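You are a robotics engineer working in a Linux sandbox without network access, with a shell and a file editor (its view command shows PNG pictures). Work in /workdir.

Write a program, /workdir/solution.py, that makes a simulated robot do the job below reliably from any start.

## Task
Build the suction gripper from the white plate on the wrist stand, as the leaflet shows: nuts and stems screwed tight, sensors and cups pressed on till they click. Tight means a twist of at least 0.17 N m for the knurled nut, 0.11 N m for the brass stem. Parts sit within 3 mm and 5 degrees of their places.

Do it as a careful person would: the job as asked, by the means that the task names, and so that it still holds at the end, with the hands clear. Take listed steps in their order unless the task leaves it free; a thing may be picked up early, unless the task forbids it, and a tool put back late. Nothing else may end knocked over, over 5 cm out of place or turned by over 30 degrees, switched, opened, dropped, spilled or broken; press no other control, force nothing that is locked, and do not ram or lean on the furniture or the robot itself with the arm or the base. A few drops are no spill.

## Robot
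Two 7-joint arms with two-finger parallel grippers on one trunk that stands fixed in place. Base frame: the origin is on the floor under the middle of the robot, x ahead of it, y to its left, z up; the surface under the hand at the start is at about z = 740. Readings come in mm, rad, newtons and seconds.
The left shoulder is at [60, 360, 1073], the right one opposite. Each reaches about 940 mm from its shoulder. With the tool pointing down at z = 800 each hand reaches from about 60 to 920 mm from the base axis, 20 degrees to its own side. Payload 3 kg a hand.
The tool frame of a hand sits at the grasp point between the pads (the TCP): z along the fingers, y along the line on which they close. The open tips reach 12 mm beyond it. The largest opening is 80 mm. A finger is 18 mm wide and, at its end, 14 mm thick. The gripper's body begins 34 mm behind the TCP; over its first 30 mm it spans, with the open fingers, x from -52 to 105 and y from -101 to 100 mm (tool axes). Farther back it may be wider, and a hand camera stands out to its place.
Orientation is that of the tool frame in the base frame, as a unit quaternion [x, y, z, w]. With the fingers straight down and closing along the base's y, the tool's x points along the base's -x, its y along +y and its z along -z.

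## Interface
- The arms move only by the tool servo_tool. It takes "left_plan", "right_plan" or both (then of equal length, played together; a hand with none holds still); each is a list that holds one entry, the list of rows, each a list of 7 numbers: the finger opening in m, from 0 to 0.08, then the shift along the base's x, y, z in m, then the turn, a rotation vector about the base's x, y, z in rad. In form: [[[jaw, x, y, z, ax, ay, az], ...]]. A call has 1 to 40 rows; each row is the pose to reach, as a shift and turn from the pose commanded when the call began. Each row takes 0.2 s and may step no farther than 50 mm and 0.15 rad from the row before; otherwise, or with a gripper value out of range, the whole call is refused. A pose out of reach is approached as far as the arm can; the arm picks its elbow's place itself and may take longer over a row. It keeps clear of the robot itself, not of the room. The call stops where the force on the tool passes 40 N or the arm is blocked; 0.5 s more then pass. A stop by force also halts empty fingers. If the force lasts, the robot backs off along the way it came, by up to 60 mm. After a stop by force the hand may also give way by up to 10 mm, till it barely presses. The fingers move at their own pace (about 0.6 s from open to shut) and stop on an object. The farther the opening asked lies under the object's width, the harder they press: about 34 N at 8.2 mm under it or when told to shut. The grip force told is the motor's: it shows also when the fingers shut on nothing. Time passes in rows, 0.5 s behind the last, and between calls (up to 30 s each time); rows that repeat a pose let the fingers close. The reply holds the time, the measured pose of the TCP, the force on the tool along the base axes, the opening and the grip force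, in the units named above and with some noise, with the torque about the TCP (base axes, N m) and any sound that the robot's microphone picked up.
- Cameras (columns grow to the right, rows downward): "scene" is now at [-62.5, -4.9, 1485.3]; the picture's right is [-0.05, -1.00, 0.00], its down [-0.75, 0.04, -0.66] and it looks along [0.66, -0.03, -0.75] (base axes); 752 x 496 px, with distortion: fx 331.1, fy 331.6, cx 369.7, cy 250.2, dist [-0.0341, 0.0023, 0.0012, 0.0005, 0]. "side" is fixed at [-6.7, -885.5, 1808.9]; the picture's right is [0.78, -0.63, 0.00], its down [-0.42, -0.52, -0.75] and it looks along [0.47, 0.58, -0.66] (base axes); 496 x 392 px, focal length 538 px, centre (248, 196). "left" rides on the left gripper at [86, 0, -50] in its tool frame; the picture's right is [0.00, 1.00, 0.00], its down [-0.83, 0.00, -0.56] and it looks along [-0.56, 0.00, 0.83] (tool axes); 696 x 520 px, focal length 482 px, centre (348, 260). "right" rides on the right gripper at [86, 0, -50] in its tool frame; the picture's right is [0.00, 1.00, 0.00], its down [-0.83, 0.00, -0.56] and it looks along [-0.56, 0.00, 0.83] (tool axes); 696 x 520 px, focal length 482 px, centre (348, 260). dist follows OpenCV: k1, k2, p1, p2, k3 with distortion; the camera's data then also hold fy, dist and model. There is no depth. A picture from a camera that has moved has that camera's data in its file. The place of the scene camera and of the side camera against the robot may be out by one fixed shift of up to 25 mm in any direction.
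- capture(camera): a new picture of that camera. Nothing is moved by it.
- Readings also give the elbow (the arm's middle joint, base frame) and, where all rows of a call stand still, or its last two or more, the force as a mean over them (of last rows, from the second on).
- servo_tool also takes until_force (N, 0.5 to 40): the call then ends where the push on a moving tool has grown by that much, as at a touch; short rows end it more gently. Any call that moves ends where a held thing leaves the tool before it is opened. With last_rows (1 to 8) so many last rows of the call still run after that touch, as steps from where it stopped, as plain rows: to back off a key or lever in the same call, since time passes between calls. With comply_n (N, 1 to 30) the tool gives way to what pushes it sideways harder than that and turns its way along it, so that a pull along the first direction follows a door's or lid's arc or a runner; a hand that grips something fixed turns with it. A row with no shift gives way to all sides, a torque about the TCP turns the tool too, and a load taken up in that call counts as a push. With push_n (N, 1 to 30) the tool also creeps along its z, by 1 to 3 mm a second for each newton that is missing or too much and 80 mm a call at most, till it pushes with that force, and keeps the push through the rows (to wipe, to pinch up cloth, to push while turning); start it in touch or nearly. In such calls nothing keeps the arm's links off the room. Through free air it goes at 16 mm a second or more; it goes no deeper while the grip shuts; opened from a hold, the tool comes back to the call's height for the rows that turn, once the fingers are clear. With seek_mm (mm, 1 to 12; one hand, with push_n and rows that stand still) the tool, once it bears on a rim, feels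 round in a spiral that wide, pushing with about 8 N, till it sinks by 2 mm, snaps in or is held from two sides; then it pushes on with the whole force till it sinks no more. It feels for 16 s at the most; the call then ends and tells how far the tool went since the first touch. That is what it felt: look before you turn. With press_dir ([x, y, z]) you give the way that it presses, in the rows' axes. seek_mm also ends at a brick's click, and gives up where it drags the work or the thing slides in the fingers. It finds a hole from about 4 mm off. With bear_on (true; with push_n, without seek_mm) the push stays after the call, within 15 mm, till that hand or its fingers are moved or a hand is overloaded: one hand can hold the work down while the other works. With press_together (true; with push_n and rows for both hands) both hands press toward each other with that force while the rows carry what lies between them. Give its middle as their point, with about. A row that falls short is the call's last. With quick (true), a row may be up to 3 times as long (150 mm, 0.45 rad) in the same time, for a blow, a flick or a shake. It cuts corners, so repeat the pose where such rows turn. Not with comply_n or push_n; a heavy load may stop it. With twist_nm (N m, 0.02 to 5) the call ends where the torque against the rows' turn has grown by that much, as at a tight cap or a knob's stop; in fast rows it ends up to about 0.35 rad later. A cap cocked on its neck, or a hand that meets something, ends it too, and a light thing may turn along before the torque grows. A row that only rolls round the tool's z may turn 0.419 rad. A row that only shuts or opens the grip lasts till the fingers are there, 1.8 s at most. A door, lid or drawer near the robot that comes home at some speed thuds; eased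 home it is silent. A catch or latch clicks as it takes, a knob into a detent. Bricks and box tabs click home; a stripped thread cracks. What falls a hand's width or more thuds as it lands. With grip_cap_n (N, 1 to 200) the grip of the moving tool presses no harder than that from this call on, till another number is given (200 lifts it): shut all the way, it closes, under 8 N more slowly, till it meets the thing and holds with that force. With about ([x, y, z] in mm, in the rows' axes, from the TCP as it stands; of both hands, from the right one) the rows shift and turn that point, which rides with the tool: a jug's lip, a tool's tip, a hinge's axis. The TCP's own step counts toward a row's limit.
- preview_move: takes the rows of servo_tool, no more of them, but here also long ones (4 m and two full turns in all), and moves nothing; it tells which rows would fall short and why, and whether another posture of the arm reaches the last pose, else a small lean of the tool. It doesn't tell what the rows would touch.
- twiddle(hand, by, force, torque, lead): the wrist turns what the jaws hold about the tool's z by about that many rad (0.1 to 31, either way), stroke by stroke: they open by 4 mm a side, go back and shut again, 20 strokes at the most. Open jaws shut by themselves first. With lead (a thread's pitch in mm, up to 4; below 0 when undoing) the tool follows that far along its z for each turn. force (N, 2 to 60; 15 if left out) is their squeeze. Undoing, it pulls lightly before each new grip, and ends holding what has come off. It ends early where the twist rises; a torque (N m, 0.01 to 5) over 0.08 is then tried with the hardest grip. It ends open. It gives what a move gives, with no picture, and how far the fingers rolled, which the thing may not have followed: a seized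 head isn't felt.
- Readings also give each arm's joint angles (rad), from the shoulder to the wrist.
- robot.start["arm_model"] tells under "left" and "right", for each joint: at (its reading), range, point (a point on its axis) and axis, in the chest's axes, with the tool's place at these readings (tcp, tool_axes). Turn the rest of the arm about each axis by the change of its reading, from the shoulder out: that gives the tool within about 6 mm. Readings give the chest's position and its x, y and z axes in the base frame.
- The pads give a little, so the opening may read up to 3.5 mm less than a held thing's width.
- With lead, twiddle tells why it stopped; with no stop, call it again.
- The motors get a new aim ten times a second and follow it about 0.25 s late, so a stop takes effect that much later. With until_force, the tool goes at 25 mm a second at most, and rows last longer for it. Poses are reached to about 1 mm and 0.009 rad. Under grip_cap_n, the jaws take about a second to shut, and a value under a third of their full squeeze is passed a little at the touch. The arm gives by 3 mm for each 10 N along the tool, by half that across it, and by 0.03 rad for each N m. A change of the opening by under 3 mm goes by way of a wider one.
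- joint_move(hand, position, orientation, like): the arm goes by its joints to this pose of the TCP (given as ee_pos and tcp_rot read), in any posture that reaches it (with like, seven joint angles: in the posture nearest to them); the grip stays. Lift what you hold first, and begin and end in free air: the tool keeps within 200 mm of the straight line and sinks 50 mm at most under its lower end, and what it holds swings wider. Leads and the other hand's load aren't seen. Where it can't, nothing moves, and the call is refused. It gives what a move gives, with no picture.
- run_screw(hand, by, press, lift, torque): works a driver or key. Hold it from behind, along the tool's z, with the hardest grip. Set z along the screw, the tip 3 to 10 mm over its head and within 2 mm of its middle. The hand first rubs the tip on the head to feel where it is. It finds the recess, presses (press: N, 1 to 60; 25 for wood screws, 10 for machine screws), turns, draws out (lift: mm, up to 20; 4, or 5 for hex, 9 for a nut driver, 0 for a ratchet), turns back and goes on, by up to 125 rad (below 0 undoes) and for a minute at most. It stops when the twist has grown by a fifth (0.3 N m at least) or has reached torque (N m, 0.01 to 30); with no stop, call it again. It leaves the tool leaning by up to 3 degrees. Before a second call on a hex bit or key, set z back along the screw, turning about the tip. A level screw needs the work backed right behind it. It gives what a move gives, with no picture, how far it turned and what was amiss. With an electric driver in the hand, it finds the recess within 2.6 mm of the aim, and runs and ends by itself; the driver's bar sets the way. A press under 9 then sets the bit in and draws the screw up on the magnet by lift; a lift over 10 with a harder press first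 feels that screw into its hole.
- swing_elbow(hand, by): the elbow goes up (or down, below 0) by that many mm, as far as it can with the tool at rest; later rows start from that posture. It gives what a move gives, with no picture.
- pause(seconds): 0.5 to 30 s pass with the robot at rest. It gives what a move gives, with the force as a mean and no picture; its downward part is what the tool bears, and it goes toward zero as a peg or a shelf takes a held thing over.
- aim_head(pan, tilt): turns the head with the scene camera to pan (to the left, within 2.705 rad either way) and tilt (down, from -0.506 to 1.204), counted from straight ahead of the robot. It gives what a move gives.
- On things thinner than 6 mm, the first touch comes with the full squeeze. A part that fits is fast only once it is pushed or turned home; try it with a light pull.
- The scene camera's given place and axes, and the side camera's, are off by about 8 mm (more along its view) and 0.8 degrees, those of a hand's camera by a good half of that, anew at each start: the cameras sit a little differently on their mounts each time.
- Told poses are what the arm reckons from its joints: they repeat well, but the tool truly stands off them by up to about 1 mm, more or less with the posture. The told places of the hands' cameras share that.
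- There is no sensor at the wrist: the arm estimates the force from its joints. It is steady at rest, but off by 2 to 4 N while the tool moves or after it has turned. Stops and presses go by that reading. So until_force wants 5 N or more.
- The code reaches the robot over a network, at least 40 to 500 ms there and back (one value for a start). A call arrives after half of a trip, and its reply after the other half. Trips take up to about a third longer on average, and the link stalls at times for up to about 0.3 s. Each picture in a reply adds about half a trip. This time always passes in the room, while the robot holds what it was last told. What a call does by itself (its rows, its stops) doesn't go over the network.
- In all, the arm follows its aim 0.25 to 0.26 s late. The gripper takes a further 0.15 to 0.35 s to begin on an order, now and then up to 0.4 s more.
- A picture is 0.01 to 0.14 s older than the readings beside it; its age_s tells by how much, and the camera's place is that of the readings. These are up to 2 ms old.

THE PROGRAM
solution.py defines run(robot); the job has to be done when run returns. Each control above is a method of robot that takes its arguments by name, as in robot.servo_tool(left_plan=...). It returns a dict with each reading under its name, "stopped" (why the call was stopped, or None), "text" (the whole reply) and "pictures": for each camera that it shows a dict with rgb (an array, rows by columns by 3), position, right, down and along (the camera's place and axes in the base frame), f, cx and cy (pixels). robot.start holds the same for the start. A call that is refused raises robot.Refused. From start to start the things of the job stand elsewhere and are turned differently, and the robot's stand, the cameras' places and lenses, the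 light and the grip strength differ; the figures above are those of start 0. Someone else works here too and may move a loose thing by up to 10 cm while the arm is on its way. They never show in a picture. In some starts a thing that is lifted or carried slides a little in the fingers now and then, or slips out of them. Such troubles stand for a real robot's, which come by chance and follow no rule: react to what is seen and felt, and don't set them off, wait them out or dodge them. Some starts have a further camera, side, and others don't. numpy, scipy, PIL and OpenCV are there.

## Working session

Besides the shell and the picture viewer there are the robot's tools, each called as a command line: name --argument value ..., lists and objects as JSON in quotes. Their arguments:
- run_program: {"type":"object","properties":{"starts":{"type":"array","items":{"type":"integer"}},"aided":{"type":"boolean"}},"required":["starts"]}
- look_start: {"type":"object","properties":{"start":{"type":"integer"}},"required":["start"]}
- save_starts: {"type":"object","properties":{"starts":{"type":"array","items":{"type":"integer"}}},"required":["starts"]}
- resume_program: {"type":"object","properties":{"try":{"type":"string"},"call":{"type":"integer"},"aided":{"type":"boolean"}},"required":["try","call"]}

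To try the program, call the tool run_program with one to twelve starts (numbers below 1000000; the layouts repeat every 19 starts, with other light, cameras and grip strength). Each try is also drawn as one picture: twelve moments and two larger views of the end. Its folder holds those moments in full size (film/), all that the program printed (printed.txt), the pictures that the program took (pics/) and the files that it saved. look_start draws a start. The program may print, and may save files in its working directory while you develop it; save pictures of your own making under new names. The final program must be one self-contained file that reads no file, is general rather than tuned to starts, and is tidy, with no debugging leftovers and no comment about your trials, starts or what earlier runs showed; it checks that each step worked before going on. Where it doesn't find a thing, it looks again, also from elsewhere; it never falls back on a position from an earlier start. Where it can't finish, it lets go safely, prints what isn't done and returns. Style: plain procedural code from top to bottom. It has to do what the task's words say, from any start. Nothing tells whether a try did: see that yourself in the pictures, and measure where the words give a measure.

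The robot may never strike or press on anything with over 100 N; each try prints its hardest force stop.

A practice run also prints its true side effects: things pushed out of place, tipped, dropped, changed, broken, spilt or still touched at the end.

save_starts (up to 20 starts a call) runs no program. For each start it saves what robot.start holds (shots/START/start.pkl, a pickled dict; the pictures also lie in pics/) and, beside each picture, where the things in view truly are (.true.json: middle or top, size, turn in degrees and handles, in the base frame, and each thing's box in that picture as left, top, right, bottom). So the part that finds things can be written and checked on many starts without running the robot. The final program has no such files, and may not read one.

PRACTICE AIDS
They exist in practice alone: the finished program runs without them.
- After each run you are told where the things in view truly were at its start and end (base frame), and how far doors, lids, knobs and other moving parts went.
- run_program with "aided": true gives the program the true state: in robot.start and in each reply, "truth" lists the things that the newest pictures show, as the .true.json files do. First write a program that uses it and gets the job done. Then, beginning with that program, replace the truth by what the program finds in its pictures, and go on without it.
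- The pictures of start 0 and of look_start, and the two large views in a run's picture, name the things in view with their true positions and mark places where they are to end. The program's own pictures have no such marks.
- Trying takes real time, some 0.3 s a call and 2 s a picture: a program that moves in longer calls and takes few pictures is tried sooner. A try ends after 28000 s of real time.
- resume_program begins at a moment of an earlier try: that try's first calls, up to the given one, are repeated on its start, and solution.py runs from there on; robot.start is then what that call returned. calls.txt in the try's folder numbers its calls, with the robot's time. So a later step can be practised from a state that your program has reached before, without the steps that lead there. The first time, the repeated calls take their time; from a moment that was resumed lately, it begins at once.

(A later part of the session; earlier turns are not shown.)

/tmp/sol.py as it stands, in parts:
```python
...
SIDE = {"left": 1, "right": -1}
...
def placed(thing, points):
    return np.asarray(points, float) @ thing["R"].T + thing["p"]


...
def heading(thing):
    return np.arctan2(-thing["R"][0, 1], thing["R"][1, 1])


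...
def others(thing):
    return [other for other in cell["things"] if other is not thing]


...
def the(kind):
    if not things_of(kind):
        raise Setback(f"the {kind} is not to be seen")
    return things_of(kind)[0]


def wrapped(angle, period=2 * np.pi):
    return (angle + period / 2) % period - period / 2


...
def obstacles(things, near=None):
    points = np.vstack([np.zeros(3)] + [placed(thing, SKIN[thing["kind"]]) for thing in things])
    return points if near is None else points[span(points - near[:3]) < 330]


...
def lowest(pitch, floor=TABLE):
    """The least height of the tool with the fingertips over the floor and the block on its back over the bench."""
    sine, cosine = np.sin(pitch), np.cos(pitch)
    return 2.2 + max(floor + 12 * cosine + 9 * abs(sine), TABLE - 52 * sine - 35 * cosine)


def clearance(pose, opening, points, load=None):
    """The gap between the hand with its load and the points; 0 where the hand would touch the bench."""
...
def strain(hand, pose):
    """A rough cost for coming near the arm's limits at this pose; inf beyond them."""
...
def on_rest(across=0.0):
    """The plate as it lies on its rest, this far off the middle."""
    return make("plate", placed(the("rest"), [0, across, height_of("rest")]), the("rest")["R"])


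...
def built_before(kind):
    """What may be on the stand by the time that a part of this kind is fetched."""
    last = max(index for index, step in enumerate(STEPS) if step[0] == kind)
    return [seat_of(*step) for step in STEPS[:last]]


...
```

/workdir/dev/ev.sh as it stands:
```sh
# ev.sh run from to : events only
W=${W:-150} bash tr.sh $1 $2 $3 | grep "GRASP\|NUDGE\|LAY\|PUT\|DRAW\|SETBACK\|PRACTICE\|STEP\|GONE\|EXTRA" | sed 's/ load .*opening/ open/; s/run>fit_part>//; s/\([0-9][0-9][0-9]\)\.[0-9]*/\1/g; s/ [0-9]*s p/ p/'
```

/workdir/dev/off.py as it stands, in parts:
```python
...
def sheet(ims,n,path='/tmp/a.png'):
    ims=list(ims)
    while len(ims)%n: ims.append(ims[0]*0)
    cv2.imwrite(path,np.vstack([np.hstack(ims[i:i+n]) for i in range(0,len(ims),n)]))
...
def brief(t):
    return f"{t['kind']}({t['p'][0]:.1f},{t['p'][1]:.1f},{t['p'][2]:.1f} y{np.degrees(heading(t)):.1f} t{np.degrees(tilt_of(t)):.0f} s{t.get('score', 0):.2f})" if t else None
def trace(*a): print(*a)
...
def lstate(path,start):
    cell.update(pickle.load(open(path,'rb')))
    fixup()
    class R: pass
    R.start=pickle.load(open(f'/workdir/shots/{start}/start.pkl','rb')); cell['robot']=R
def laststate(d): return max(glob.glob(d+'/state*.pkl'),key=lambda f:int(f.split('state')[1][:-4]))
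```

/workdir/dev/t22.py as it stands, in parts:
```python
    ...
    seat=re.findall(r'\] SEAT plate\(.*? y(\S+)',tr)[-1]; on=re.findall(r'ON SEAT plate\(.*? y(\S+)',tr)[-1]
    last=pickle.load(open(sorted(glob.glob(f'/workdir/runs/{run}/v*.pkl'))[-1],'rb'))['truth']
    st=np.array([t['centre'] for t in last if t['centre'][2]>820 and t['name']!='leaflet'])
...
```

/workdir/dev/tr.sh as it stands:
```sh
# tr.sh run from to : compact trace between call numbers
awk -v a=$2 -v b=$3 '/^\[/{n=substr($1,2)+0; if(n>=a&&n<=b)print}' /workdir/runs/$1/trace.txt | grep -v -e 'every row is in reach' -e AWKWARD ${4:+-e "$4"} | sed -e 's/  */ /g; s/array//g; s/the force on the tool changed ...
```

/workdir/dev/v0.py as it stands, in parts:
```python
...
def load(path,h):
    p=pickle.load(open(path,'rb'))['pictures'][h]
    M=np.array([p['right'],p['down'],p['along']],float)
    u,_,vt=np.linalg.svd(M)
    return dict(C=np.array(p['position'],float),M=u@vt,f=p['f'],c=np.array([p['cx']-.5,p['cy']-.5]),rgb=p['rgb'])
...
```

```bash
cd /workdir/dev; cp /tmp/final_036.py ../solution.py; for s in 128 100 105 106; do echo "== $s"; grep "PRACTICE\|SETBACK\|CARRY\|LAY BACK\|SURVEY" ../runs/039_start$s/trace.txt | sed -e 's/\(holder\|leaflet\|cup\|nut\|stem\|sensor\|spacer\)([^)]*)//g; s/array//g; s/  */ /g' | cut -c1-200 | awk '!/LAY BACK/{n=0;print} /LAY BACK/{if(n++<1)print}' | tail -22; done
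```

```text
== 128
[43 81s p20] SURVEY plate(476.6,-24.4,752.0 y77.0 t0 s0.87) stand(660.5,-49.7,740.0 y90.1 t0 s0.92) rest(476.6,-24.4,740.0 y77.0 t0 s0.00) 
[179 311s p46] PRACTICE DROP plate 11 15 [660.6 -49.8 859.2] bring_over>bring_over>travel>move
[180 312s p46] SETBACK the plate has slipped out of the fingers @ run>fit_part>bring_over>bring_over>travel>move>send>send
[211 357s p60] SURVEY stand(660.5,-49.7,740.0 y90.1 t0 s0.92) rest(446.8,-28.5,740.0 y82.6 t0 s0.77) plate(528.8,-43.7,741.4 y91.3 t0 s0.85) 
[211 357s p60] LAY BACK plate(528.8,-43.7,741.4 y91.3 t0 s0.85) plate(446.8,-28.5,752.0 y82.6 t0 s0.00) [1, 6] ['']
[211 357s p60] CARRY plate(528.8,-43.7,741.4 y91.3 t0 s0.85) plate(473.5,-31.9,752.0 y82.6 t0 s0.00) 60.0 {'left': (([525.86, 91.3 , 754.2 , -1.55, 0. ]), ([490.89, 101.93, 754.2 , -1.7 , 0. ])), 'rig
[252 452s p72] SURVEY stand(660.5,-49.7,740.0 y90.1 t0 s0.92) rest(446.8,-28.5,740.0 y82.6 t0 s0.77) plate(473.9,-31.7,753.4 y82.6 t0 s0.77) 
[268 487s p76] PRACTICE DROP plate 13 15 [660.4 -49.9 858.9] bring_over>bring_over>travel>move
[269 489s p76] SETBACK the plate has slipped out of the fingers @ run>fit_part>bring_over>bring_over>travel>move>send>send
[300 532s p90] SURVEY stand(660.5,-49.7,740.0 y90.1 t0 s0.92) rest(447.1,-28.1,740.0 y82.8 t0 s0.75) plate(727.3,-62.5,749.0 y89.5 t16 s0.84) 
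[300 532s p90] LAY BACK plate(727.3,-62.5,749.0 y89.5 t16 s0.84) plate(447.1,-28.1,752.0 y82.8 t0 s0.00) [0, 6] ['']
[331 591s p95] SETBACK the nut has slipped out of the fingers @ run>fit_part>make_room><genexpr>>lay_back>carry_out>put_down>travel>move>send>send
[358 629s p107] SURVEY stand(660.5,-49.7,740.0 y90.1 t0 s0.92) rest(447.0,-28.2,740.0 y82.8 t0 s0.77) plate(727.3,-62.6,748.9 y89.6 t16 s0.84) 
[358 629s p107] LAY BACK plate(727.3,-62.6,748.9 y89.6 t16 s0.84) plate(447.0,-28.2,752.0 y82.8 t0 s0.00) [0, 6] ['']
[381 679s p112] SETBACK no plate can be picked up @ run>fit_part>fetch
[408 721s p124] SURVEY stand(660.5,-49.7,740.0 y90.1 t0 s0.92) rest(447.2,-28.0,740.0 y82.8 t0 s0.77) plate(727.1,-62.5,749.3 y89.5 t16 s0.84) 
[408 721s p124] LAY BACK plate(727.1,-62.5,749.3 y89.5 t16 s0.84) plate(447.2,-28.0,752.0 y82.8 t0 s0.00) [0, 6] []
[415 740s p126] SETBACK no plate can be picked up @ run>fit_part>fetch
[442 780s p138] SURVEY stand(660.5,-49.7,740.0 y90.1 t0 s0.92) rest(447.2,-28.1,740.0 y82.8 t0 s0.77) plate(727.3,-62.5,748.7 y89.6 t16 s0.84) 
[442 780s p138] LAY BACK plate(727.3,-62.5,748.7 y89.6 t16 s0.84) plate(447.2,-28.1,752.0 y82.8 t0 s0.00) [0, 6] []
[447 799s p140] SETBACK no plate can be picked up @ run>fit_part>fetch
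== 100
[513 849s p144] CARRY plate(602.2,-54.1,753.3 y87.4 t0 s0.66) plate(527.8,-89.9,752.0 y86.1 t0 s0.00) 60.0 {'left': (([608.42, 80.79, 754.2 , -1.62, 0. ]), ([536.97, 44.8 , 754.2 , -1.64, 0. ])), 'rig
[521 884s p144] SETBACK the right arm fell short @ run>fit_part>make_room><genexpr>>lay_back>carry_by_ends>set_jaw>send>send
[550 927s p156] SURVEY stand(659.9,-49.8,740.0 y90.1 t0 s0.90) rest(527.8,-89.9,740.0 y86.1 t0 s0.81) plate(614.2,-56.2,747.6 y85.5 t9 s0.60) 
[550 927s p156] LAY BACK plate(614.2,-56.2,747.6 y85.5 t9 s0.60) plate(527.8,-89.9,752.0 y86.1 t0 s0.00) [5, 2] []
[550 927s p156] CARRY plate(614.2,-56.2,747.6 y85.5 t9 s0.60) plate(527.8,-89.9,752.0 y86.1 t0 s0.00) 80.0 {'left': (([624.46, 78.44, 754.2 , -1.65, 0. ]), ([537.09, 44.83, 754.2 , -1.64, 0. ])), 'rig
[562 970s p156] SETBACK the fingers did not close on the end of the plate @ run>fit_part>make_room><genexpr>>lay_back>carry_by_ends
[592 1014s p168] SURVEY stand(659.9,-49.8,740.0 y90.1 t0 s0.90) rest(528.2,-89.9,740.0 y86.0 t0 s0.77) plate(598.2,-54.5,750.6 y85.4 t19 s0.67) 
[592 1014s p168] LAY BACK plate(598.2,-54.5,750.6 y85.4 t19 s0.67) plate(528.2,-89.9,752.0 y86.0 t0 s0.00) [5, 2] []
[592 1014s p168] CARRY plate(598.2,-54.5,750.6 y85.4 t19 s0.67) plate(528.2,-89.9,752.0 y86.0 t0 s0.00) 60.0 {'left': (([608.96, 80.11, 754.2 , -1.65, 0. ]), ([537.54, 44.73, 754.2 , -1.64, 0. ])), 'r
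[605 1056s p168] SETBACK the fingers did not close on the end of the plate @ run>fit_part>make_room><genexpr>>lay_back>carry_by_ends
[636 1106s p180] SURVEY stand(659.9,-49.8,740.0 y90.1 t0 s0.90) rest(527.9,-89.9,740.0 y86.0 t0 s0.81) plate(598.7,-54.2,750.0 y88.0 t18 s0.68) 
[636 1106s p180] LAY BACK plate(598.7,-54.2,750.0 y88.0 t18 s0.68) plate(527.9,-89.9,752.0 y86.0 t0 s0.00) [5, 2] []
[636 1106s p180] CARRY plate(598.7,-54.2,750.0 y88.0 t18 s0.68) plate(527.9,-89.9,752.0 y86.0 t0 s0.00) 80.0 {'left': (([603.29, 80.73, 754.2 , -1.61, 0. ]), ([537.23, 44.73, 754.2 , -1.64, 0. ])), 'r
[651 1151s p180] SETBACK the plate did not get to its rest: stopped in row 3 (left hand): the force on the tool changed by as much as was asked; the commanded pose now lies on the row's line, as far a
[681 1197s p192] SURVEY stand(659.9,-49.8,740.0 y90.1 t0 s0.90) rest(527.9,-89.8,740.0 y85.9 t0 s0.80) plate(599.6,-53.9,749.9 y88.6 t18 s0.67) 
[681 1197s p192] LAY BACK plate(599.6,-53.9,749.9 y88.6 t18 s0.67) plate(527.9,-89.8,752.0 y85.9 t0 s0.00) [5, 2] []
[681 1197s p192] CARRY plate(599.6,-53.9,749.9 y88.6 t18 s0.67) plate(527.9,-89.8,752.0 y85.9 t0 s0.00) 80.0 {'left': (([602.85, 81.03, 754.2 , -1.6 , 0. ]), ([537.49, 44.89, 754.2 , -1.64, 0. ])), 'r
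[696 1242s p192] SETBACK the plate did not get to its rest: stopped in row 3 (left hand): the force on the tool changed by as much as was asked; the commanded pose now lies on the row's line, as far a
[725 1285s p204] SURVEY stand(659.9,-49.8,740.0 y90.1 t0 s0.90) rest(528.1,-89.9,740.0 y85.9 t0 s0.77) plate(600.8,-54.1,750.2 y89.5 t19 s0.69) 
[725 1285s p204] LAY BACK plate(600.8,-54.1,750.2 y89.5 t19 s0.69) plate(528.1,-89.9,752.0 y85.9 t0 s0.00) [5, 1] []
[725 1285s p204] CARRY plate(600.8,-54.1,750.2 y89.5 t19 s0.69) plate(528.1,-89.9,752.0 y85.9 t0 s0.00) 80.0 {'left': (([601.62, 70.86, 754.2 , -1.58, 0. ]), ([536.95, 34.77, 754.2 , -1.64, 0. ])), 'r
[740 1330s p204] SETBACK the plate did not get to its rest: stopped in row 3 (left hand): the force on the tool changed by as much as was asked; the commanded pose now lies on the row's line, as far a
== 105
[43 83s p20] SURVEY plate(608.8,-175.7,752.0 y95.6 t0 s0.86) stand(711.5,-100.6,740.0 y89.7 t0 s0.85) rest(608.8,-175.7,740.0 y95.6 t0 s0.00) 
[200 362s p45] SETBACK the spacer has slipped out of the fingers @ run>fit_part>fetch>pick_up>move>send>send
[227 401s p57] SURVEY stand(711.5,-100.6,740.0 y89.7 t0 s0.85) rest(608.8,-175.7,740.0 y95.6 t0 s0.00) plate(593.0,-179.0,752.4 y95.1 t0 s0.83) 
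[295 524s p73] PRACTICE DROP plate 9 13 [ 711.4 -100.2 859.3] bring_over>bring_over>travel>move
[296 526s p73] SETBACK the plate has slipped out of the fingers @ run>fit_part>bring_over>bring_over>travel>move>send>send
[327 574s p87] SURVEY stand(711.5,-100.6,740.0 y89.7 t0 s0.85) rest(529.0,-170.9,740.0 y65.4 t0 s0.71) plate(642.8,-129.2,747.0 y90.4 t8 s0.80) 
[327 574s p87] LAY BACK plate(642.8,-129.2,747.0 y90.4 t8 s0.80) plate(529.0,-170.9,752.0 y65.4 t0 s0.00) [0, 6] ['', '']
[364 642s p93] CARRY plate(642.8,-129.2,747.0 y90.4 t8 s0.80) plate(520.8,-167.2,752.0 y65.4 t0 s0.00) 60.0 {'left': (([642.12, -4.23, 754.2 , -1.56, 0. ]), ([572.75, -53.46, 754.2 , -2. , 0. ])), 'ri
[405 737s p105] SURVEY stand(711.5,-100.6,740.0 y89.7 t0 s0.85) rest(529.0,-170.9,740.0 y65.4 t0 s0.71) plate(523.2,-167.0,751.2 y65.1 t0 s0.85) 
[439 797s p112] PRACTICE DROP plate 8 12 [ 675.8 -115.3 859.5] bring_over>bring_over>travel>move
[440 799s p112] SETBACK the plate has slipped out of the fingers @ run>fit_part>bring_over>bring_over>travel>move>send>send
[471 846s p126] SURVEY stand(711.5,-100.6,740.0 y89.7 t0 s0.85) rest(537.0,-175.5,740.0 y65.0 t0 s0.72) plate(629.2,-134.4,749.8 y75.9 t1 s0.78) 
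[471 846s p126] LAY BACK plate(629.2,-134.4,749.8 y75.9 t1 s0.78) plate(537.0,-175.5,752.0 y65.0 t0 s0.00) [0, 6] []
[477 869s p128] SETBACK no plate can be picked up @ run>fit_part>fetch
[504 910s p140] SURVEY stand(711.5,-100.6,740.0 y89.7 t0 s0.85) rest(537.0,-176.1,740.0 y65.0 t0 s0.75) plate(629.2,-134.7,750.0 y75.9 t1 s0.79) 
[504 910s p140] LAY BACK plate(629.2,-134.7,750.0 y75.9 t1 s0.79) plate(537.0,-176.1,752.0 y65.0 t0 s0.00) [0, 6] []
[510 934s p142] SETBACK no plate can be picked up @ run>fit_part>fetch
[537 974s p154] SURVEY stand(711.5,-100.6,740.0 y89.7 t0 s0.85) rest(538.4,-176.3,740.0 y65.0 t0 s0.74) plate(630.8,-135.2,749.0 y76.0 t0 s0.75) 
[537 974s p154] LAY BACK plate(630.8,-135.2,749.0 y76.0 t0 s0.75) plate(538.4,-176.3,752.0 y65.0 t0 s0.00) [0, 6] []
[544 1001s p156] SETBACK no plate can be picked up @ run>fit_part>fetch
== 106
[43 83s p20] SURVEY plate(550.3,-78.8,752.0 y89.4 t0 s0.89) stand(709.5,-149.4,740.0 y89.7 t0 s0.92) rest(550.3,-78.8,740.0 y89.4 t0 s0.00) 
[162 291s p43] PRACTICE DROP plate 12 14 [ 709.4 -149.3 859.2] bring_over>bring_over>travel>move
[163 293s p43] SETBACK the plate has slipped out of the fingers @ run>fit_part>bring_over>bring_over>travel>move>send>send
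[194 339s p57] SURVEY stand(709.5,-149.4,740.0 y89.7 t0 s0.92) rest(550.0,-78.7,740.0 y89.2 t0 s0.78) plate(929.5,-94.7,740.1 y90.0 t0 s0.50) 
[200 361s p59] SETBACK the place of the plate is not to be seen @ run>fit_part>measure_seat
[227 404s p71] SURVEY stand(709.5,-149.4,740.0 y89.7 t0 s0.92) rest(550.0,-78.9,740.0 y89.3 t0 s0.77) plate(929.5,-94.3,740.2 y90.0 t0 s0.50) 
[233 428s p73] SETBACK the place of the plate is not to be seen @ run>fit_part>measure_seat
[260 471s p85] SURVEY stand(709.5,-149.4,740.0 y89.7 t0 s0.92) rest(550.1,-78.9,740.0 y89.3 t0 s0.75) plate(929.2,-95.9,740.1 y90.3 t0 s0.50) 
[266 495s p87] SETBACK the place of the plate is not to be seen @ run>fit_part>measure_seat
```

```bash
cd /workdir/dev; cat > t42.py <<'E'
from off import *
ims=[]
for s in (128,100,105,106):
    run=f'039_start{s}'; n=len(glob.glob(f'/workdir/runs/{run}/v*.pkl')); got=0
    for k in range(n,0,-1):
        r=pickle.load(open(f'/workdir/runs/{run}/v{k:03d}.pkl','rb')); p=r['picture']['position']
        if p[2]>1100 and abs(p[1]+150)<10 and (abs(p[0]-666)<10 or abs(p[0]-521)<10):
            im=cv2.resize(cv2.imdecode(r['png'],1)[:400],None,fx=.85,fy=.85,interpolation=cv2.INTER_AREA); cv2.putText(im,f'{s} v{k}',(5,20),0,.7,(0,0,255),2); ims.append(im); got+=1
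            if got==2:
                print(s,[ (t['name'],t['centre'],t['yaw'],t['tilt']) for t in r['truth'] if 'plate' in t['name']]); break
sheet(ims,2)
E
python t42.py
```

```text
128 [('white tool plate', [728.0, -63.0, 752.0], -90.0, 164)]
100 [('white tool plate', [599.0, -54.0, 753.0], -91.0, 19), ('plate rest', [528.0, -89.0, 746.0], -94.0, 0)]
105 [('white tool plate', [628.0, -133.0, 754.0], -103.0, 3), ('plate rest', [535.0, -175.0, 746.0], -115.0, 0)]
106 [('white tool plate', [710.0, -156.0, 833.0], -77.0, 0), ('plate rest', [551.0, -80.0, 746.0], -91.0, 0)]
```

View /tmp/a.png

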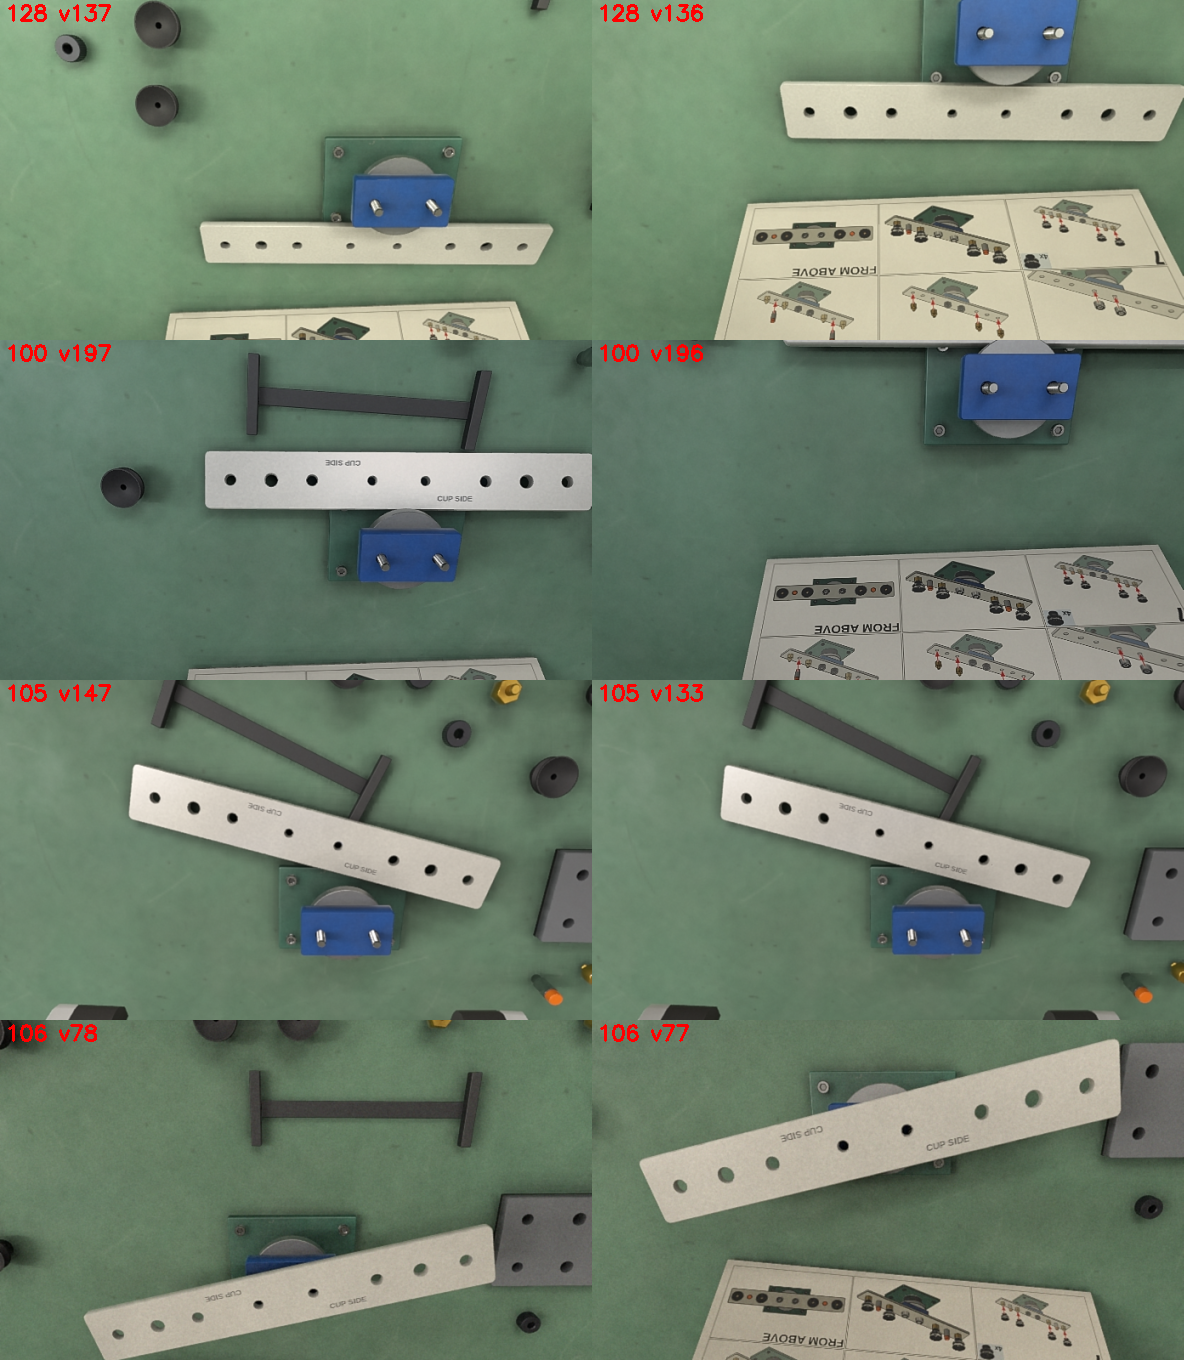

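```bash
cd /workdir/dev; cat > t43.py <<'E'
from off import *
import re
for d in sorted(glob.glob('/workdir/runs/0[123]*/trace.txt')):
    run=d.split('/')[-2]; txt=open(d).read()
    for m in re.finditer(r'\[(\d+) \d+s p(\d+)\] SETBACK the plate has slipped[^@]*@ (\S+)',txt):
        n=int(m.group(2)); out=None
        prac='PRACTICE' in txt[max(m.start()-500,0):m.start()]
        for k in range(n+1,n+14):
            f=f'/workdir/runs/{run}/v{k:03d}.pkl'
            if os.path.exists(f):
                r=pickle.load(open(f,'rb')); st=[t for t in r['cell']['things'] if t['kind']=='stand'][0]['p']
                for t in r['truth'] or []:
                    if t['name']=='white tool plate': out=((t['centre']-st).round(),t['yaw'],t['tilt'])
                if out: break
        print(run,m.group(1),'practice' if prac else 'REAL '+m.group(3)[-40:],out)
E
python t43.py; W=200 bash tr.sh 039_start100 470 563 | grep -v "send.* 1100\|lies\|LAY" | grep -v " 1099\.\| 1100\." | tail -45
```

```text
017_start31 950 practice (array([-138.,   10.,   16.]), -89.0, 0)
017_start35 115 practice (array([-125.,   -6.,   16.]), -93.0, 0)
017_start36 264 practice (array([-143.,  -14.,   16.]), -89.0, 0)
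017_start36 433 practice (array([-119.,  -12.,   16.]), -89.0, 0)
017_start42 226 practice (array([-149.,  -79.,   16.]), -90.0, 0)
018_start23 282 practice (array([-68.,   6.,  12.]), -91.0, 17)
018_start23 603 practice (array([-155.,    8.,    4.]), -90.0, 0)
018_start32 224 practice (array([-166.,  -37.,   16.]), -85.0, 0)
018_start32 275 practice (array([-129.,   -4.,   11.]), -101.0, 178)
018_start36 356 practice (array([-143.,  -12.,   16.]), -90.0, 0)
018_start36 405 practice (array([-71.,  -2.,  11.]), -89.0, 16)
018_start38 234 practice (array([-70.,  -3.,  12.]), -91.0, 16)
018_start38 409 practice (array([-149.,   -1.,    4.]), -91.0, 0)
018_start39 386 practice (array([-130.,   39.,   16.]), -92.0, 0)
018_start39 459 practice (array([-70.,   5.,  12.]), -85.0, 17)
018_start41 306 practice (array([-112.,  -10.,   16.]), -94.0, 0)
018_start41 399 practice (array([-134.,   -8.,   16.]), -95.0, 0)
018_start43 254 practice (array([-132.,  -39.,   16.]), -96.0, 0)
018_start43 303 practice (array([-100.,  -14.,   16.]), -111.0, 0)
018_start44 368 practice (array([-71.,   0.,  17.]), -90.0, 10)
018_start44 481 practice (array([-102.,  -13.,    4.]), -82.0, 0)
020_start36 428 practice (array([-144.,  -13.,   16.]), -90.0, 0)
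020_start36 477 practice (array([-144.,  -14.,   16.]), -90.0, 0)
020_start36 526 practice (array([-77.,  -7.,   9.]), -88.0, 11)
020_start39 324 practice (array([76., -5.,  9.]), -92.0, 11)
020_start41 353 practice (array([-71.,   2.,  12.]), -92.0, 16)
020_start41 510 practice (array([-159.,  -13.,   16.]), -86.0, 0)
020_start41 562 practice (array([-171.,  -13.,   12.]), -88.0, 163)
020_start43 303 practice (array([-165.,  -13.,   13.]), -82.0, 174)
020_start43 617 practice (array([-140.,  -23.,   28.]), -99.0, 173)
020_start43 1094 practice (array([-163.,  -29.,   20.]), -112.0, 175)
023_start22 160 REAL t>make_room>shift>pick_up>move>send>send (array([-123.,  -13.,   16.]), -95.0, 0)
039_start100 204 practice (array([-113.,  -15.,   16.]), -112.0, 0)
039_start100 347 practice (array([-91., -27.,  16.]), -94.0, 0)
039_start100 439 practice (array([-59.,  -2.,  25.]), -90.0, 55)
039_start102 261 practice (array([-75.,  -9.,   9.]), -90.0, 11)
039_start102 352 practice (array([-132.,  -27.,    4.]), -92.0, 180)
039_start102 516 practice (array([-115.,  -18.,    4.]), -92.0, 0)
039_start103 267 practice (array([-89.,  10.,   4.]), -98.0, 0)
039_start103 356 practice (array([-1.,  1., 72.]), -90.0, 0)
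039_start105 296 practice (array([-71., -27.,  12.]), -89.0, 16)
039_start105 440 practice (array([-84., -32.,  14.]), -103.0, 3)
039_start106 163 practice (array([ 1., -7., 93.]), -77.0, 0)
039_start108 172 practice (array([-125.,  -20.,   10.]), -91.0, 167)
039_start108 304 practice (array([-70.,  -9.,  12.]), -87.0, 163)
039_start108 397 practice (array([-69.,  -1.,  12.]), -85.0, 162)
039_start110 821 practice None
039_start110 968 practice (array([-69.,   7.,  12.]), -92.0, 163)
039_start110 1064 practice (array([-174.,   12.,   16.]), -114.0, 0)
039_start128 180 practice (array([-131.,    6.,    4.]), -89.0, 180)
039_start128 269 practice (array([ 68., -13.,  12.]), -90.0, 164)
[482 799s p132] R 1 [603.2 -217.5 754.8] off [0.13 -0.14 -0.24] 0.002 F [1.8 0.3 0.7] Tz -0.01 open 78.0 0.1 q [0.3 0.6 -0. 0.1 -1.4] 
[483 802s p132] R 3 {'until_force': 30} [603.8 -217.8 809.1] off [-0.51 0.23 0.53] 0.003 F [-0.7 0.9 0.1] Tz -0.12 open 78.0 0.0 q [0.3 0.5 -0. 0. -1.3] 
[483 802s p132] SETBACK the fingers did not close on the end of the plate @ run>fit_part>make_room><genexpr>>lay_back>carry_by_ends
[484 803s p132] L 1 [604.7 92.3 809.6] off [0. 0. 0.1] 0.0 F [1.3 -0.8 -1.4] Tz 0.09 open 78.0 0.0 q [-0.6 1.2 1.2 -1.3 -0.4] 
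[485 806s p132] L 3 {'until_force': 30} [604.7 92.7 864.6] off [0. -0.4 0.07] 0.006 F [-2.8 1. -0.5] Tz -0.1 open 78.0 0.1 q [-0.6 1.1 1.3 -1.2 -0.4] 
[486 810s p132] L 18 [379.6 560.8 1039.8] off [0.4 -0.8 0.2] 0.004 F [0.6 -2.1 -1.7] Tz 0.16 open 78.0 0.0 q [-2.4 1.2 2.1 -1. 0.2] 
[487 814s p132] UNWOUND left [-0.56 -0.03 0. 1.99 0. 1.18 -0.56] [-1.15 -0.57 0.56 2.63 0.35 1.04 -0.84] 
[488 819s p132] R 20 [379.7 -559.9 1040.2] off [0.3 -0.1 -0.2] 0.005 F [-4.1 0.3 4.3] Tz -0.19 open 78.0 0.0 q [-0.2 -0.5 -0.3 -0.2 -0.4] 
[501 835s p138] L 14 [380.3 560.2 1039.8] off [-0.3 -0.2 0.2] 0.004 F [-0.1 -1.7 0.] Tz 0.06 open 78.0 0.0 q [-2.4 1.2 2.1 -1. 0.3] 
[513 849s p144] SURVEY stand(659.9,-49.8,740.0 y90.1 t0 s0.90) leaflet(920.5,-72.3,740.0 y92.4 t0 s0.83) rest(527.8,-89.9,740.0 y86.1 t0 s0.80) spacer(661.4,-50.0,790.0 y90.3 t0 s0.86) plate(602.2,-54
[513 849s p144] STEP ('plate', 0) cpu 139
[513 849s p144] PLAN None
[513 849s p144] CARRY plate(602.2,-54.1,753.3 y87.4 t0 s0.66) plate(527.8,-89.9,752.0 y86.1 t0 s0.00) 60.0 {'left': (([608.42, 80.79, 754.2 , -1.62, 0.]), ([536.97, 44.8 , 754.2 , -1.64, 0.])), 'right
[514 865s p144] R 14 [380.4 -560.1 1040.2] off [-0.4 0.1 -0.2] 0.0 F [-5. 1.1 4.9] Tz -0.15 open 78.0 0.1 q [-0.1 -0.5 -0.5 -0.3 -0.3] 
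[515 870s p144] L 20 [608.6 80.6 793.8] off [-0.18 0.19 0.4] 0.003 F [-1.6 -0.7 -1.8] Tz -0.05 open 78.0 0.0 q [-0.6 1.2 1.2 -1.3 -0.4] 
[516 872s p144] L 2 {'until_force': 12} [608.2 80.9 754.1] off [0.22 -0.11 0.1] 0.003 F [1.3 1. 2.] Tz -0.05 open 78.0 0.0 q [-0.5 1.3 1.1 -1.4 -0.4] 
[517 877s p144] R 20 [595.1 -218.6 794.3] off [-0.51 -0.29 -0.1] 0.005 F [0.2 -0.5 -0.7] Tz -0.1 open 78.0 0.0 q [0.5 0.5 -0.2 0.2 -1.4] 
[518 879s p144] R 2 {'until_force': 12} [594.4 -218.6 754.4] off [0.19 -0.29 -0.2] 0.005 F [-1.4 2. 2.] Tz 0.16 open 78.0 0.0 q [0.4 0.6 -0.2 0.2 -1.4] 
[519 881s p144] L 1 {'grip_cap_n': 20} [607.9 80.2 760.3] off [0.45 0.62 -6.13] 0.015 F [-1.6 3. 14.1] Tz -0.44 open 16.4 21.8 q [-0.5 1.3 1.1 -1.3 -0.5] 
[520 883s p144] L 1 [608.4 80.6 759.5] off [-0.5 -0.4 0.8] 0.004 F [0. -0.9 1.7] Tz -0.12 open 78.4 0.0 q [-0.5 1.3 1.1 -1.3 -0.5] 
[521 884s p144] R 1 [597.4 -218.8 759.7] off [-2.87 -0.01 -5.44] 0.006 F [2.5 -1.3 11.1] Tz -0.08 open 78.0 0.0 q [0.4 0.6 -0.2 0.2 -1.4] 
[521 884s p144] SETBACK the right arm fell short @ run>fit_part>make_room><genexpr>>lay_back>carry_by_ends>set_jaw>send>send
[522 884s p144] R 1 [597.4 -218.8 759.7] off [0. 0. 0.] 0.0 F [2.4 -1.4 11.] Tz -0.08 open 78.0 0.1 q [0.4 0.6 -0.2 0.2 -1.4] 
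[523 887s p144] R 3 {'until_force': 30} [594.8 -218.8 809.6] off [2.58 -0.39 5.1] 0.011 F [1.4 0.5 -1.8] Tz -0.12 open 78.0 0.0 q [0.5 0.5 -0.2 0.2 -1.4] 
[524 892s p144] L 22 [379.2 561. 1034.2] off [0.8 -1. 5.8] 0.01 F [2.8 -0.2 0.1] Tz 0.04 open 78.4 0.1 q [-2.4 1.2 2. -1. 0.2] 
[537 912s p150] UNWOUND left [-0.56 -0.03 0. 1.99 0. 1.18 -0.56] [-1.15 -0.57 0.57 2.65 0.35 1.01 -0.83] 
[538 915s p150] R 14 [379.6 -560.4 1039.8] off [0.4 0.4 0.2] 0.006 F [-2.7 1.2 3.3] Tz 0.03 open 78.0 0.1 q [0.2 -0.7 -0.8 -0.5 -0.2] 
[550 927s p156] SURVEY stand(659.9,-49.8,740.0 y90.1 t0 s0.90) leaflet(920.5,-72.3,740.0 y92.4 t0 s0.83) rest(527.8,-89.9,740.0 y86.1 t0 s0.81) spacer(661.4,-50.0,790.0 y90.3 t0 s0.86) plate(614.2,-56
[550 927s p156] STEP ('plate', 0) cpu 153
[550 927s p156] PLAN None
[550 927s p156] CARRY plate(614.2,-56.2,747.6 y85.5 t9 s0.60) plate(527.8,-89.9,752.0 y86.1 t0 s0.00) 80.0 {'left': (([624.46, 78.44, 754.2 , -1.65, 0.]), ([537.09, 44.83, 754.2 , -1.64, 0.])), 'right
[551 943s p156] L 14 [379.7 559.8 1040.6] off [0.3 0.2 -0.6] 0.003 F [2.8 0.7 1.3] Tz -0.07 open 78.4 0.1 q [-2.4 1.2 2.1 -1. 0.3] 
[552 948s p156] L 21 [624.6 77.6 794.] off [-0.14 0.84 0.2] 0.003 F [1.5 1.6 3.4] Tz -0.09 open 78.4 0.1 q [-0.5 1.2 1.2 -1.3 -0.5] 
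[553 950s p156] L 2 {'until_force': 12} [624.4 78.2 756.9] off [0.06 0.24 -2.7] 0.003 F [-0.3 -0.4 -2.] Tz 0.01 open 78.5 0.4 q [-0.5 1.3 1.1 -1.3 -0.5] ['stopped in row 2 (left hand): touch']
[554 955s p156] R 20 [600.8 -220.4 794.] off [0.86 -0.27 0.2] 0.003 F [3. 0. -0.1] Tz -0.05 open 78.0 0.0 q [0.8 0.6 -0.5 0.6 -1.6] 
[555 957s p156] R 2 {'until_force': 12} [601.3 -220.5 761.7] off [0.36 -0.17 -7.5] 0.004 F [-4. 1.1 -2.5] Tz 0.05 open 78.1 0.1 q [0.7 0.7 -0.4 0.6 -1.7] ['stopped in row 1 (right hand): the force on 
[556 958s p156] L 1 {'grip_cap_n': 20} [619.5 78. 756.3] off [4.9 0.2 0.6] 0.023 F [-14.1 5.6 -0.7] Tz -0.4 open 37.7 21.8 q [-0.5 1.3 1.1 -1.3 -0.5] 
[557 961s p156] L 1 [617.6 78.1 755.1] off [1.9 -0.1 1.2] 0.023 F [-0.4 0.5 -1.6] Tz 0.06 open 77.7 0.0 q [-0.5 1.3 1.1 -1.3 -0.5] 
[558 962s p156] R 1 [601.3 -220.4 762.2] off [0. -0.1 -0.5] 0.0 F [-1.7 0.8 0.6] Tz 0.06 open 78.0 0.0 q [0.7 0.7 -0.4 0.6 -1.7] 
[559 963s p156] L 1 [617.5 78.1 755.1] off [0.1 0. 0.] 0.0 F [-1.4 0.4 -2.7] Tz 0.05 open 77.7 0.1 q [-0.5 1.3 1.1 -1.3 -0.5] 
[560 966s p156] L 3 {'until_force': 30} [624.6 79.4 811.8] off [-6.98 -0.8 -1.7] 0.045 F [-0.7 -0.6 0.7] Tz 0.01 open 77.7 0.2 q [-0.5 1.2 1.2 -1.3 -0.5] 
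[561 966s p156] R 1 [601.2 -220.4 762.1] off [0.1 -0.07 -0.25] 0.0 F [-3.1 1.7 0.5] Tz 0.11 open 78.1 0.1 q [0.7 0.7 -0.4 0.6 -1.7] 
[562 970s p156] R 3 {'until_force': 30} [601.9 -220.2 816.2] off [-0.63 -0.26 0.72] 0.003 F [2.6 -1.5 -2.] Tz -0.07 open 78.0 0.0 q [0.8 0.5 -0.5 0.5 -1.6] 
[562 970s p156] SETBACK the fingers did not close on the end of the plate @ run>fit_part>make_room><genexpr>>lay_back>carry_by_ends
[563 970s p156] L 1 [624.6 79.4 811.7] off [0. 0. 0.1] 0.0 F [1.2 -1.2 0.3] Tz 0.03 open 77.7 0.0 q [-0.5 1.2 1.2 -1.3 -0.5] 
```

```bash
cd /workdir/dev; cat > t44.py <<'E'
from off import *
for s in (105,128):
    lstate(laststate(f'/workdir/runs/039_start{s}'),s%19)
    plate=the('plate'); points=obstacles(others(plate)+built_before('plate')); hand='left'
    print(brief(plate),brief(the('rest')),brief(the('holder')))
    for thing in (plate,on_rest(),on_rest(-18)):
      for distance in range(125,176,10):
        spot, yaw = placed(thing, [SIDE[hand] * np.sign(thing["R"][1, 0]) * distance, 0, 0]), -SIDE[hand] * np.pi / 2
        g=np.array([*spot[:2], max(spot[2], lowest(0)), yaw + wrapped(heading(thing) - yaw, np.pi), 0])
        print(g,strain(hand,g),[(t['kind'],round(clearance(g,78,obstacles([t])),1)) for t in others(plate) if clearance(g,78,obstacles([t]))<5])
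E
python t44.py; W=170 bash ev.sh 039_start110 0 1200 | cut -c1-130 | awk 'NR>18 && NR<75'
```

```text
plate(630.8,-135.2,749.0 y76.0 t0 s0.75) rest(538.4,-176.3,740.0 y65.0 t0 s0.74) holder(691.4,206.8,740.0 y90.6 t0 s0.86)
[661.09 -13.88 754.2   -1.82   0.  ] 0.0 [('stand', np.float64(0.0)), ('spacer', np.float64(0.0))]
[663.51  -4.17 754.2   -1.82   0.  ] 0.0 []
[665.93   5.53 754.2   -1.82   0.  ] 0.0 []
[668.35  15.23 754.2   -1.82   0.  ] 0.0 []
[670.77  24.93 754.2   -1.82   0.  ] 0.0 []
[673.2   34.64 754.2   -1.82   0.  ] 0.0 []
[591.17 -62.96 754.2   -2.01   0.  ] 0.0 [('stand', np.float64(0.0)), ('spacer', np.float64(0.0))]
[595.4  -53.9  754.2   -2.01   0.  ] 0.0 [('stand', np.float64(0.0)), ('spacer', np.float64(0.0))]
[599.62 -44.83 754.2   -2.01   0.  ] 0.0 [('stand', np.float64(0.0)), ('spacer', np.float64(0.0))]
[603.85 -35.77 754.2   -2.01   0.  ] 0.0 [('stand', np.float64(0.0)), ('spacer', np.float64(0.0))]
[608.07 -26.71 754.2   -2.01   0.  ] 0.0 [('stand', np.float64(0.0)), ('spacer', np.float64(0.0))]
[612.3  -17.64 754.2   -2.01   0.  ] 0.0 [('stand', np.float64(0.0)), ('spacer', np.float64(0.0))]
[607.48 -70.57 754.2   -2.01   0.  ] 0.0 [('stand', np.float64(0.0)), ('spacer', np.float64(0.0))]
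[611.71 -61.5  754.2   -2.01   0.  ] 0.0 [('stand', np.float64(0.0)), ('spacer', np.float64(0.0))]
[615.94 -52.44 754.2   -2.01   0.  ] 0.0 [('stand', np.float64(0.0)), ('spacer', np.float64(0.0))]
[620.16 -43.38 754.2   -2.01   0.  ] 0.0 [('stand', np.float64(0.0)), ('spacer', np.float64(0.0))]
[624.39 -34.31 754.2   -2.01   0.  ] 0.0 [('stand', np.float64(0.0)), ('spacer', np.float64(0.0))]
[628.61 -25.25 754.2   -2.01   0.  ] 0.0 [('stand', np.float64(0.0)), ('spacer', np.float64(0.0))]
plate(727.3,-62.5,748.7 y89.6 t16 s0.84) rest(447.2,-28.1,740.0 y82.8 t0 s0.77) holder(640.2,255.0,740.0 y90.0 t0 s0.92)
[728.25  62.52 754.2   -1.58   0.  ] 2.1802655769272214 [('leaflet', np.float64(1.8))]
[728.33  72.52 754.2   -1.58   0.  ] 1.5334450785420206 [('leaflet', np.float64(0.7))]
[728.41  82.52 754.2   -1.58   0.  ] 0.9059064012587518 [('leaflet', np.float64(0.2))]
[728.49  92.52 754.2   -1.58   0.  ] 0.29794641263646326 [('leaflet', np.float64(0.0))]
[728.56 102.52 754.2   -1.58   0.  ] 0.0 [('leaflet', np.float64(0.0))]
[728.64 112.52 754.2   -1.58   0.  ] 0.0 [('leaflet', np.float64(0.0))]
[462.98  95.88 754.2   -1.7    0.  ] 0.0 []
[464.24 105.8  754.2   -1.7    0.  ] 0.0 []
[465.5  115.72 754.2   -1.7    0.  ] 0.0 []
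[466.75 125.64 754.2   -1.7    0.  ] 0.0 []
[468.01 135.56 754.2   -1.7    0.  ] 0.0 []
[469.27 145.48 754.2   -1.7    0.  ] 0.0 []
[480.84  93.61 754.2   -1.7    0.  ] 0.0 []
[482.09 103.53 754.2   -1.7    0.  ] 0.0 []
[483.35 113.45 754.2   -1.7    0.  ] 0.0 []
[484.61 123.38 754.2   -1.7    0.  ] 0.0 []
[485.87 133.3  754.2   -1.7    0.  ] 0.0 []
[487.13 143.22 754.2   -1.7    0.  ] 0.0 []
[264 p68] GRASP left stem(489,252,739 y44.4 t0 s0.76) [489 252 761 -0.27 0.] open 18.0
[269 p69] PUT left stem(471,215,740 y44.0 t0 s0.76) [472 215 761 -0.28 -0.]
[294 p71] GRASP right stem(474,215,739 y44.3 t0 s0.79) [474 215 761 0.77 0.] open 18.0
[299 p72] PUT right stem(471,0.1,740 y11.6 t0 s0.79) [471 -0.1 762 0.25 0.]
[323 p74] GRASP left cup(525,-34.4,739 y-0.0 t0 s0.88) [525 -34.39 764 -0.26 0.] open 35.2
[328 p75] PUT left cup(471,215,740 y0.0 t0 s0.88) [471 215 764 -0.26 -0.]
[353 p77] GRASP right cup(472,214,740 y0.0 t0 s0.96) [472 214 765 0.52 0.] open 36.0
[358 p78] PUT right cup(526,-35.3,740 y-0.1 t0 s0.96) [526 -35.7 765 0.53 -0.]
[381 p80] GRASP left sensor(502,48.5,739 y0.0 t0 s0.75) [502 48.54 771 0. 0.] open 14.4
[386 p81] PUT left sensor(473,215,740 y0.4 t0 s0.75) [472 215 772 0. 0.]
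[400 p83] GRASP left sensor(537,77.1,747 y-97.6 t90 s0.71) [532 44.38 754 -1.7 0.] open 14.8
[405 p84] PUT left sensor(492,80.5,747 y-157 t90 s0.71) [463 67.6 754 -2.75 0.]
[422 p86] GRASP right sensor(492,81.6,747 y-157 t90 s0.64) [457 67.47 756 0.39 0.44] open 14.0
[427 p87] PUT right sensor(509,35.7,740 y-37.4 t0 s0.64) [501 41.45 776 2.48 -1.13]
[452 p89] GRASP left sensor(474,216,739 y0.4 t0 s0.87) [473 216 771 -0.26 0.] open 14.8
[457 p90] PUT left sensor(544,89.6,740 y0.4 t0 s0.87) [544 89.6 771 -0.25 -0.]
[481 p92] GRASP right stem(484,125,740 y21.4 t0 s0.79) [484 125 761 0.37 0.] open 18.0
[486 p93] PUT right stem(472,216,740 y19.9 t0 s0.79) [472 216 761 0.37 0.]
[510 p95] GRASP left stem(470,216,739 y21.6 t0 s0.76) [470 216 761 -0.67 0.] open 18.0
[515 p96] PUT left stem(490,251,740 y20.6 t0 s0.76) [489 251 761 -0.67 0.]
[540 p98] GRASP right nut(526,179,739 y-0.0 t0 s0.87) [526 179 754 1.31 0.] open 22.8
[545 p99] PUT right nut(472,180,740 y0.4 t0 s0.87) [472 180 754 1.31 0.]
[559 p101] GRASP left stem(522,139,749 y16.0 t90 s0.77) [541 145 756 0.28 -0.44] open 20.8
[564 p102] PUT left stem(538,210,749 y-137 t90 s0.77) [523 195 757 -2.34 -0.44]
[584 p104] GRASP right stem(536,209,749 y-131 t90 s0.62) [522 194 756 0.84 0.44] open 20.8
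[589 p105] PUT right stem(594,119,758 y-48.7 t0 s0.62) [589 124 781 2.41 -1.13]
[604 p107] GRASP right stem(594,121,758 y-68.6 t0 s0.69) [594 121 780 0.9 0.] open 18.0
[609 p108] PUT right stem(526,144,740 y-71.1 t0 s0.69) [526 143 761 0.9 -0.01]
[632 p112] GRASP right spacer(749,-239,740 y120 t0 s0.82) [749 -239 755 2.1 0.] open 47.6
[646 p115] STEP ('plate', 0) cpu 208
[646 p115] LAY BACK plate(604,13.7,750 y86.2 t0 s0.84) plate(604,13.4,752 y86.2 t0 s0.00) [6, 6] []
[646 p115] LAY BACK plate(604,13.7,750 y86.2 t0 s0.84) plate(613,12.8,752 y86.2 t0 s0.00) [6, 6] []
[646 p115] LAY BACK plate(604,13.7,750 y86.2 t0 s0.84) plate(595,14.0,752 y86.2 t0 s0.00) [4, 6] []
[646 p115] LAY BACK plate(604,13.7,750 y86.2 t0 s0.84) plate(622,12.3,752 y86.2 t0 s0.00) [6, 6] []
[646 p115] LAY BACK plate(604,13.7,750 y86.2 t0 s0.84) plate(586,14.6,752 y86.2 t0 s0.00) [3, 6] []
[646 p115] LAY BACK plate(604,13.7,750 y86.2 t0 s0.84) plate(631,11.7,752 y86.2 t0 s0.00) [6, 6] []
[646 p115] LAY BACK plate(604,13.7,750 y86.2 t0 s0.84) plate(577,15.2,752 y86.2 t0 s0.00) [3, 2] ['cup(526,-35.3,740 y-0.1 t0 s0.9
[653 p117] SETBACK no plate can be picked up @ fetch
[681 p129] STEP ('plate', 0) cpu 221
[681 p129] LAY BACK plate(605,13.8,750 y86.2 t0 s0.82) plate(604,13.4,752 y86.2 t0 s0.00) [6, 6] []
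[681 p129] LAY BACK plate(605,13.8,750 y86.2 t0 s0.82) plate(613,12.8,752 y86.2 t0 s0.00) [6, 6] []
[681 p129] LAY BACK plate(605,13.8,750 y86.2 t0 s0.82) plate(595,14.0,752 y86.2 t0 s0.00) [4, 6] []
[681 p129] LAY BACK plate(605,13.8,750 y86.2 t0 s0.82) plate(622,12.3,752 y86.2 t0 s0.00) [6, 6] []
[681 p129] LAY BACK plate(605,13.8,750 y86.2 t0 s0.82) plate(586,14.6,752 y86.2 t0 s0.00) [3, 6] []
[681 p129] LAY BACK plate(605,13.8,750 y86.2 t0 s0.82) plate(631,11.7,752 y86.2 t0 s0.00) [6, 6] []
[681 p129] LAY BACK plate(605,13.8,750 y86.2 t0 s0.82) plate(577,15.2,752 y86.2 t0 s0.00) [3, 2] ['sensor(544,88.9,740 y-0.0 t0 s0
[689 p131] LAY BACK plate(605,13.8,750 y86.2 t0 s0.82) plate(604,13.4,752 y86.2 t0 s0.00) [6, 6] []
[689 p131] LAY BACK plate(605,13.8,750 y86.2 t0 s0.82) plate(613,12.8,752 y86.2 t0 s0.00) [6, 6] []
[689 p131] LAY BACK plate(605,13.8,750 y86.2 t0 s0.82) plate(595,14.0,752 y86.2 t0 s0.00) [4, 6] []
[689 p131] LAY BACK plate(605,13.8,750 y86.2 t0 s0.82) plate(622,12.3,752 y86.2 t0 s0.00) [6, 6] []
[689 p131] LAY BACK plate(605,13.8,750 y86.2 t0 s0.82) plate(586,14.6,752 y86.2 t0 s0.00) [3, 6] []
[689 p131] LAY BACK plate(605,13.8,750 y86.2 t0 s0.82) plate(631,11.7,752 y86.2 t0 s0.00) [6, 6] []
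[689 p131] LAY BACK plate(605,13.8,750 y86.2 t0 s0.82) plate(577,15.2,752 y86.2 t0 s0.00) [3, 2] ['cup(526,-35.2,740 y0.0 t0 s0.75
[694 p131] GRASP left sensor(543,89.4,739 y-0.0 t0 s0.86) [543 89.44 771 -0.52 0.] open 14.8
[699 p132] PUT left sensor(490,89.9,740 y-0.1 t0 s0.86) [489 90. 771 -0.52 0.]
[701 p132] LAY BACK plate(605,13.8,750 y86.2 t0 s0.82) plate(604,13.4,752 y86.2 t0 s0.00) [6, 6] []
```

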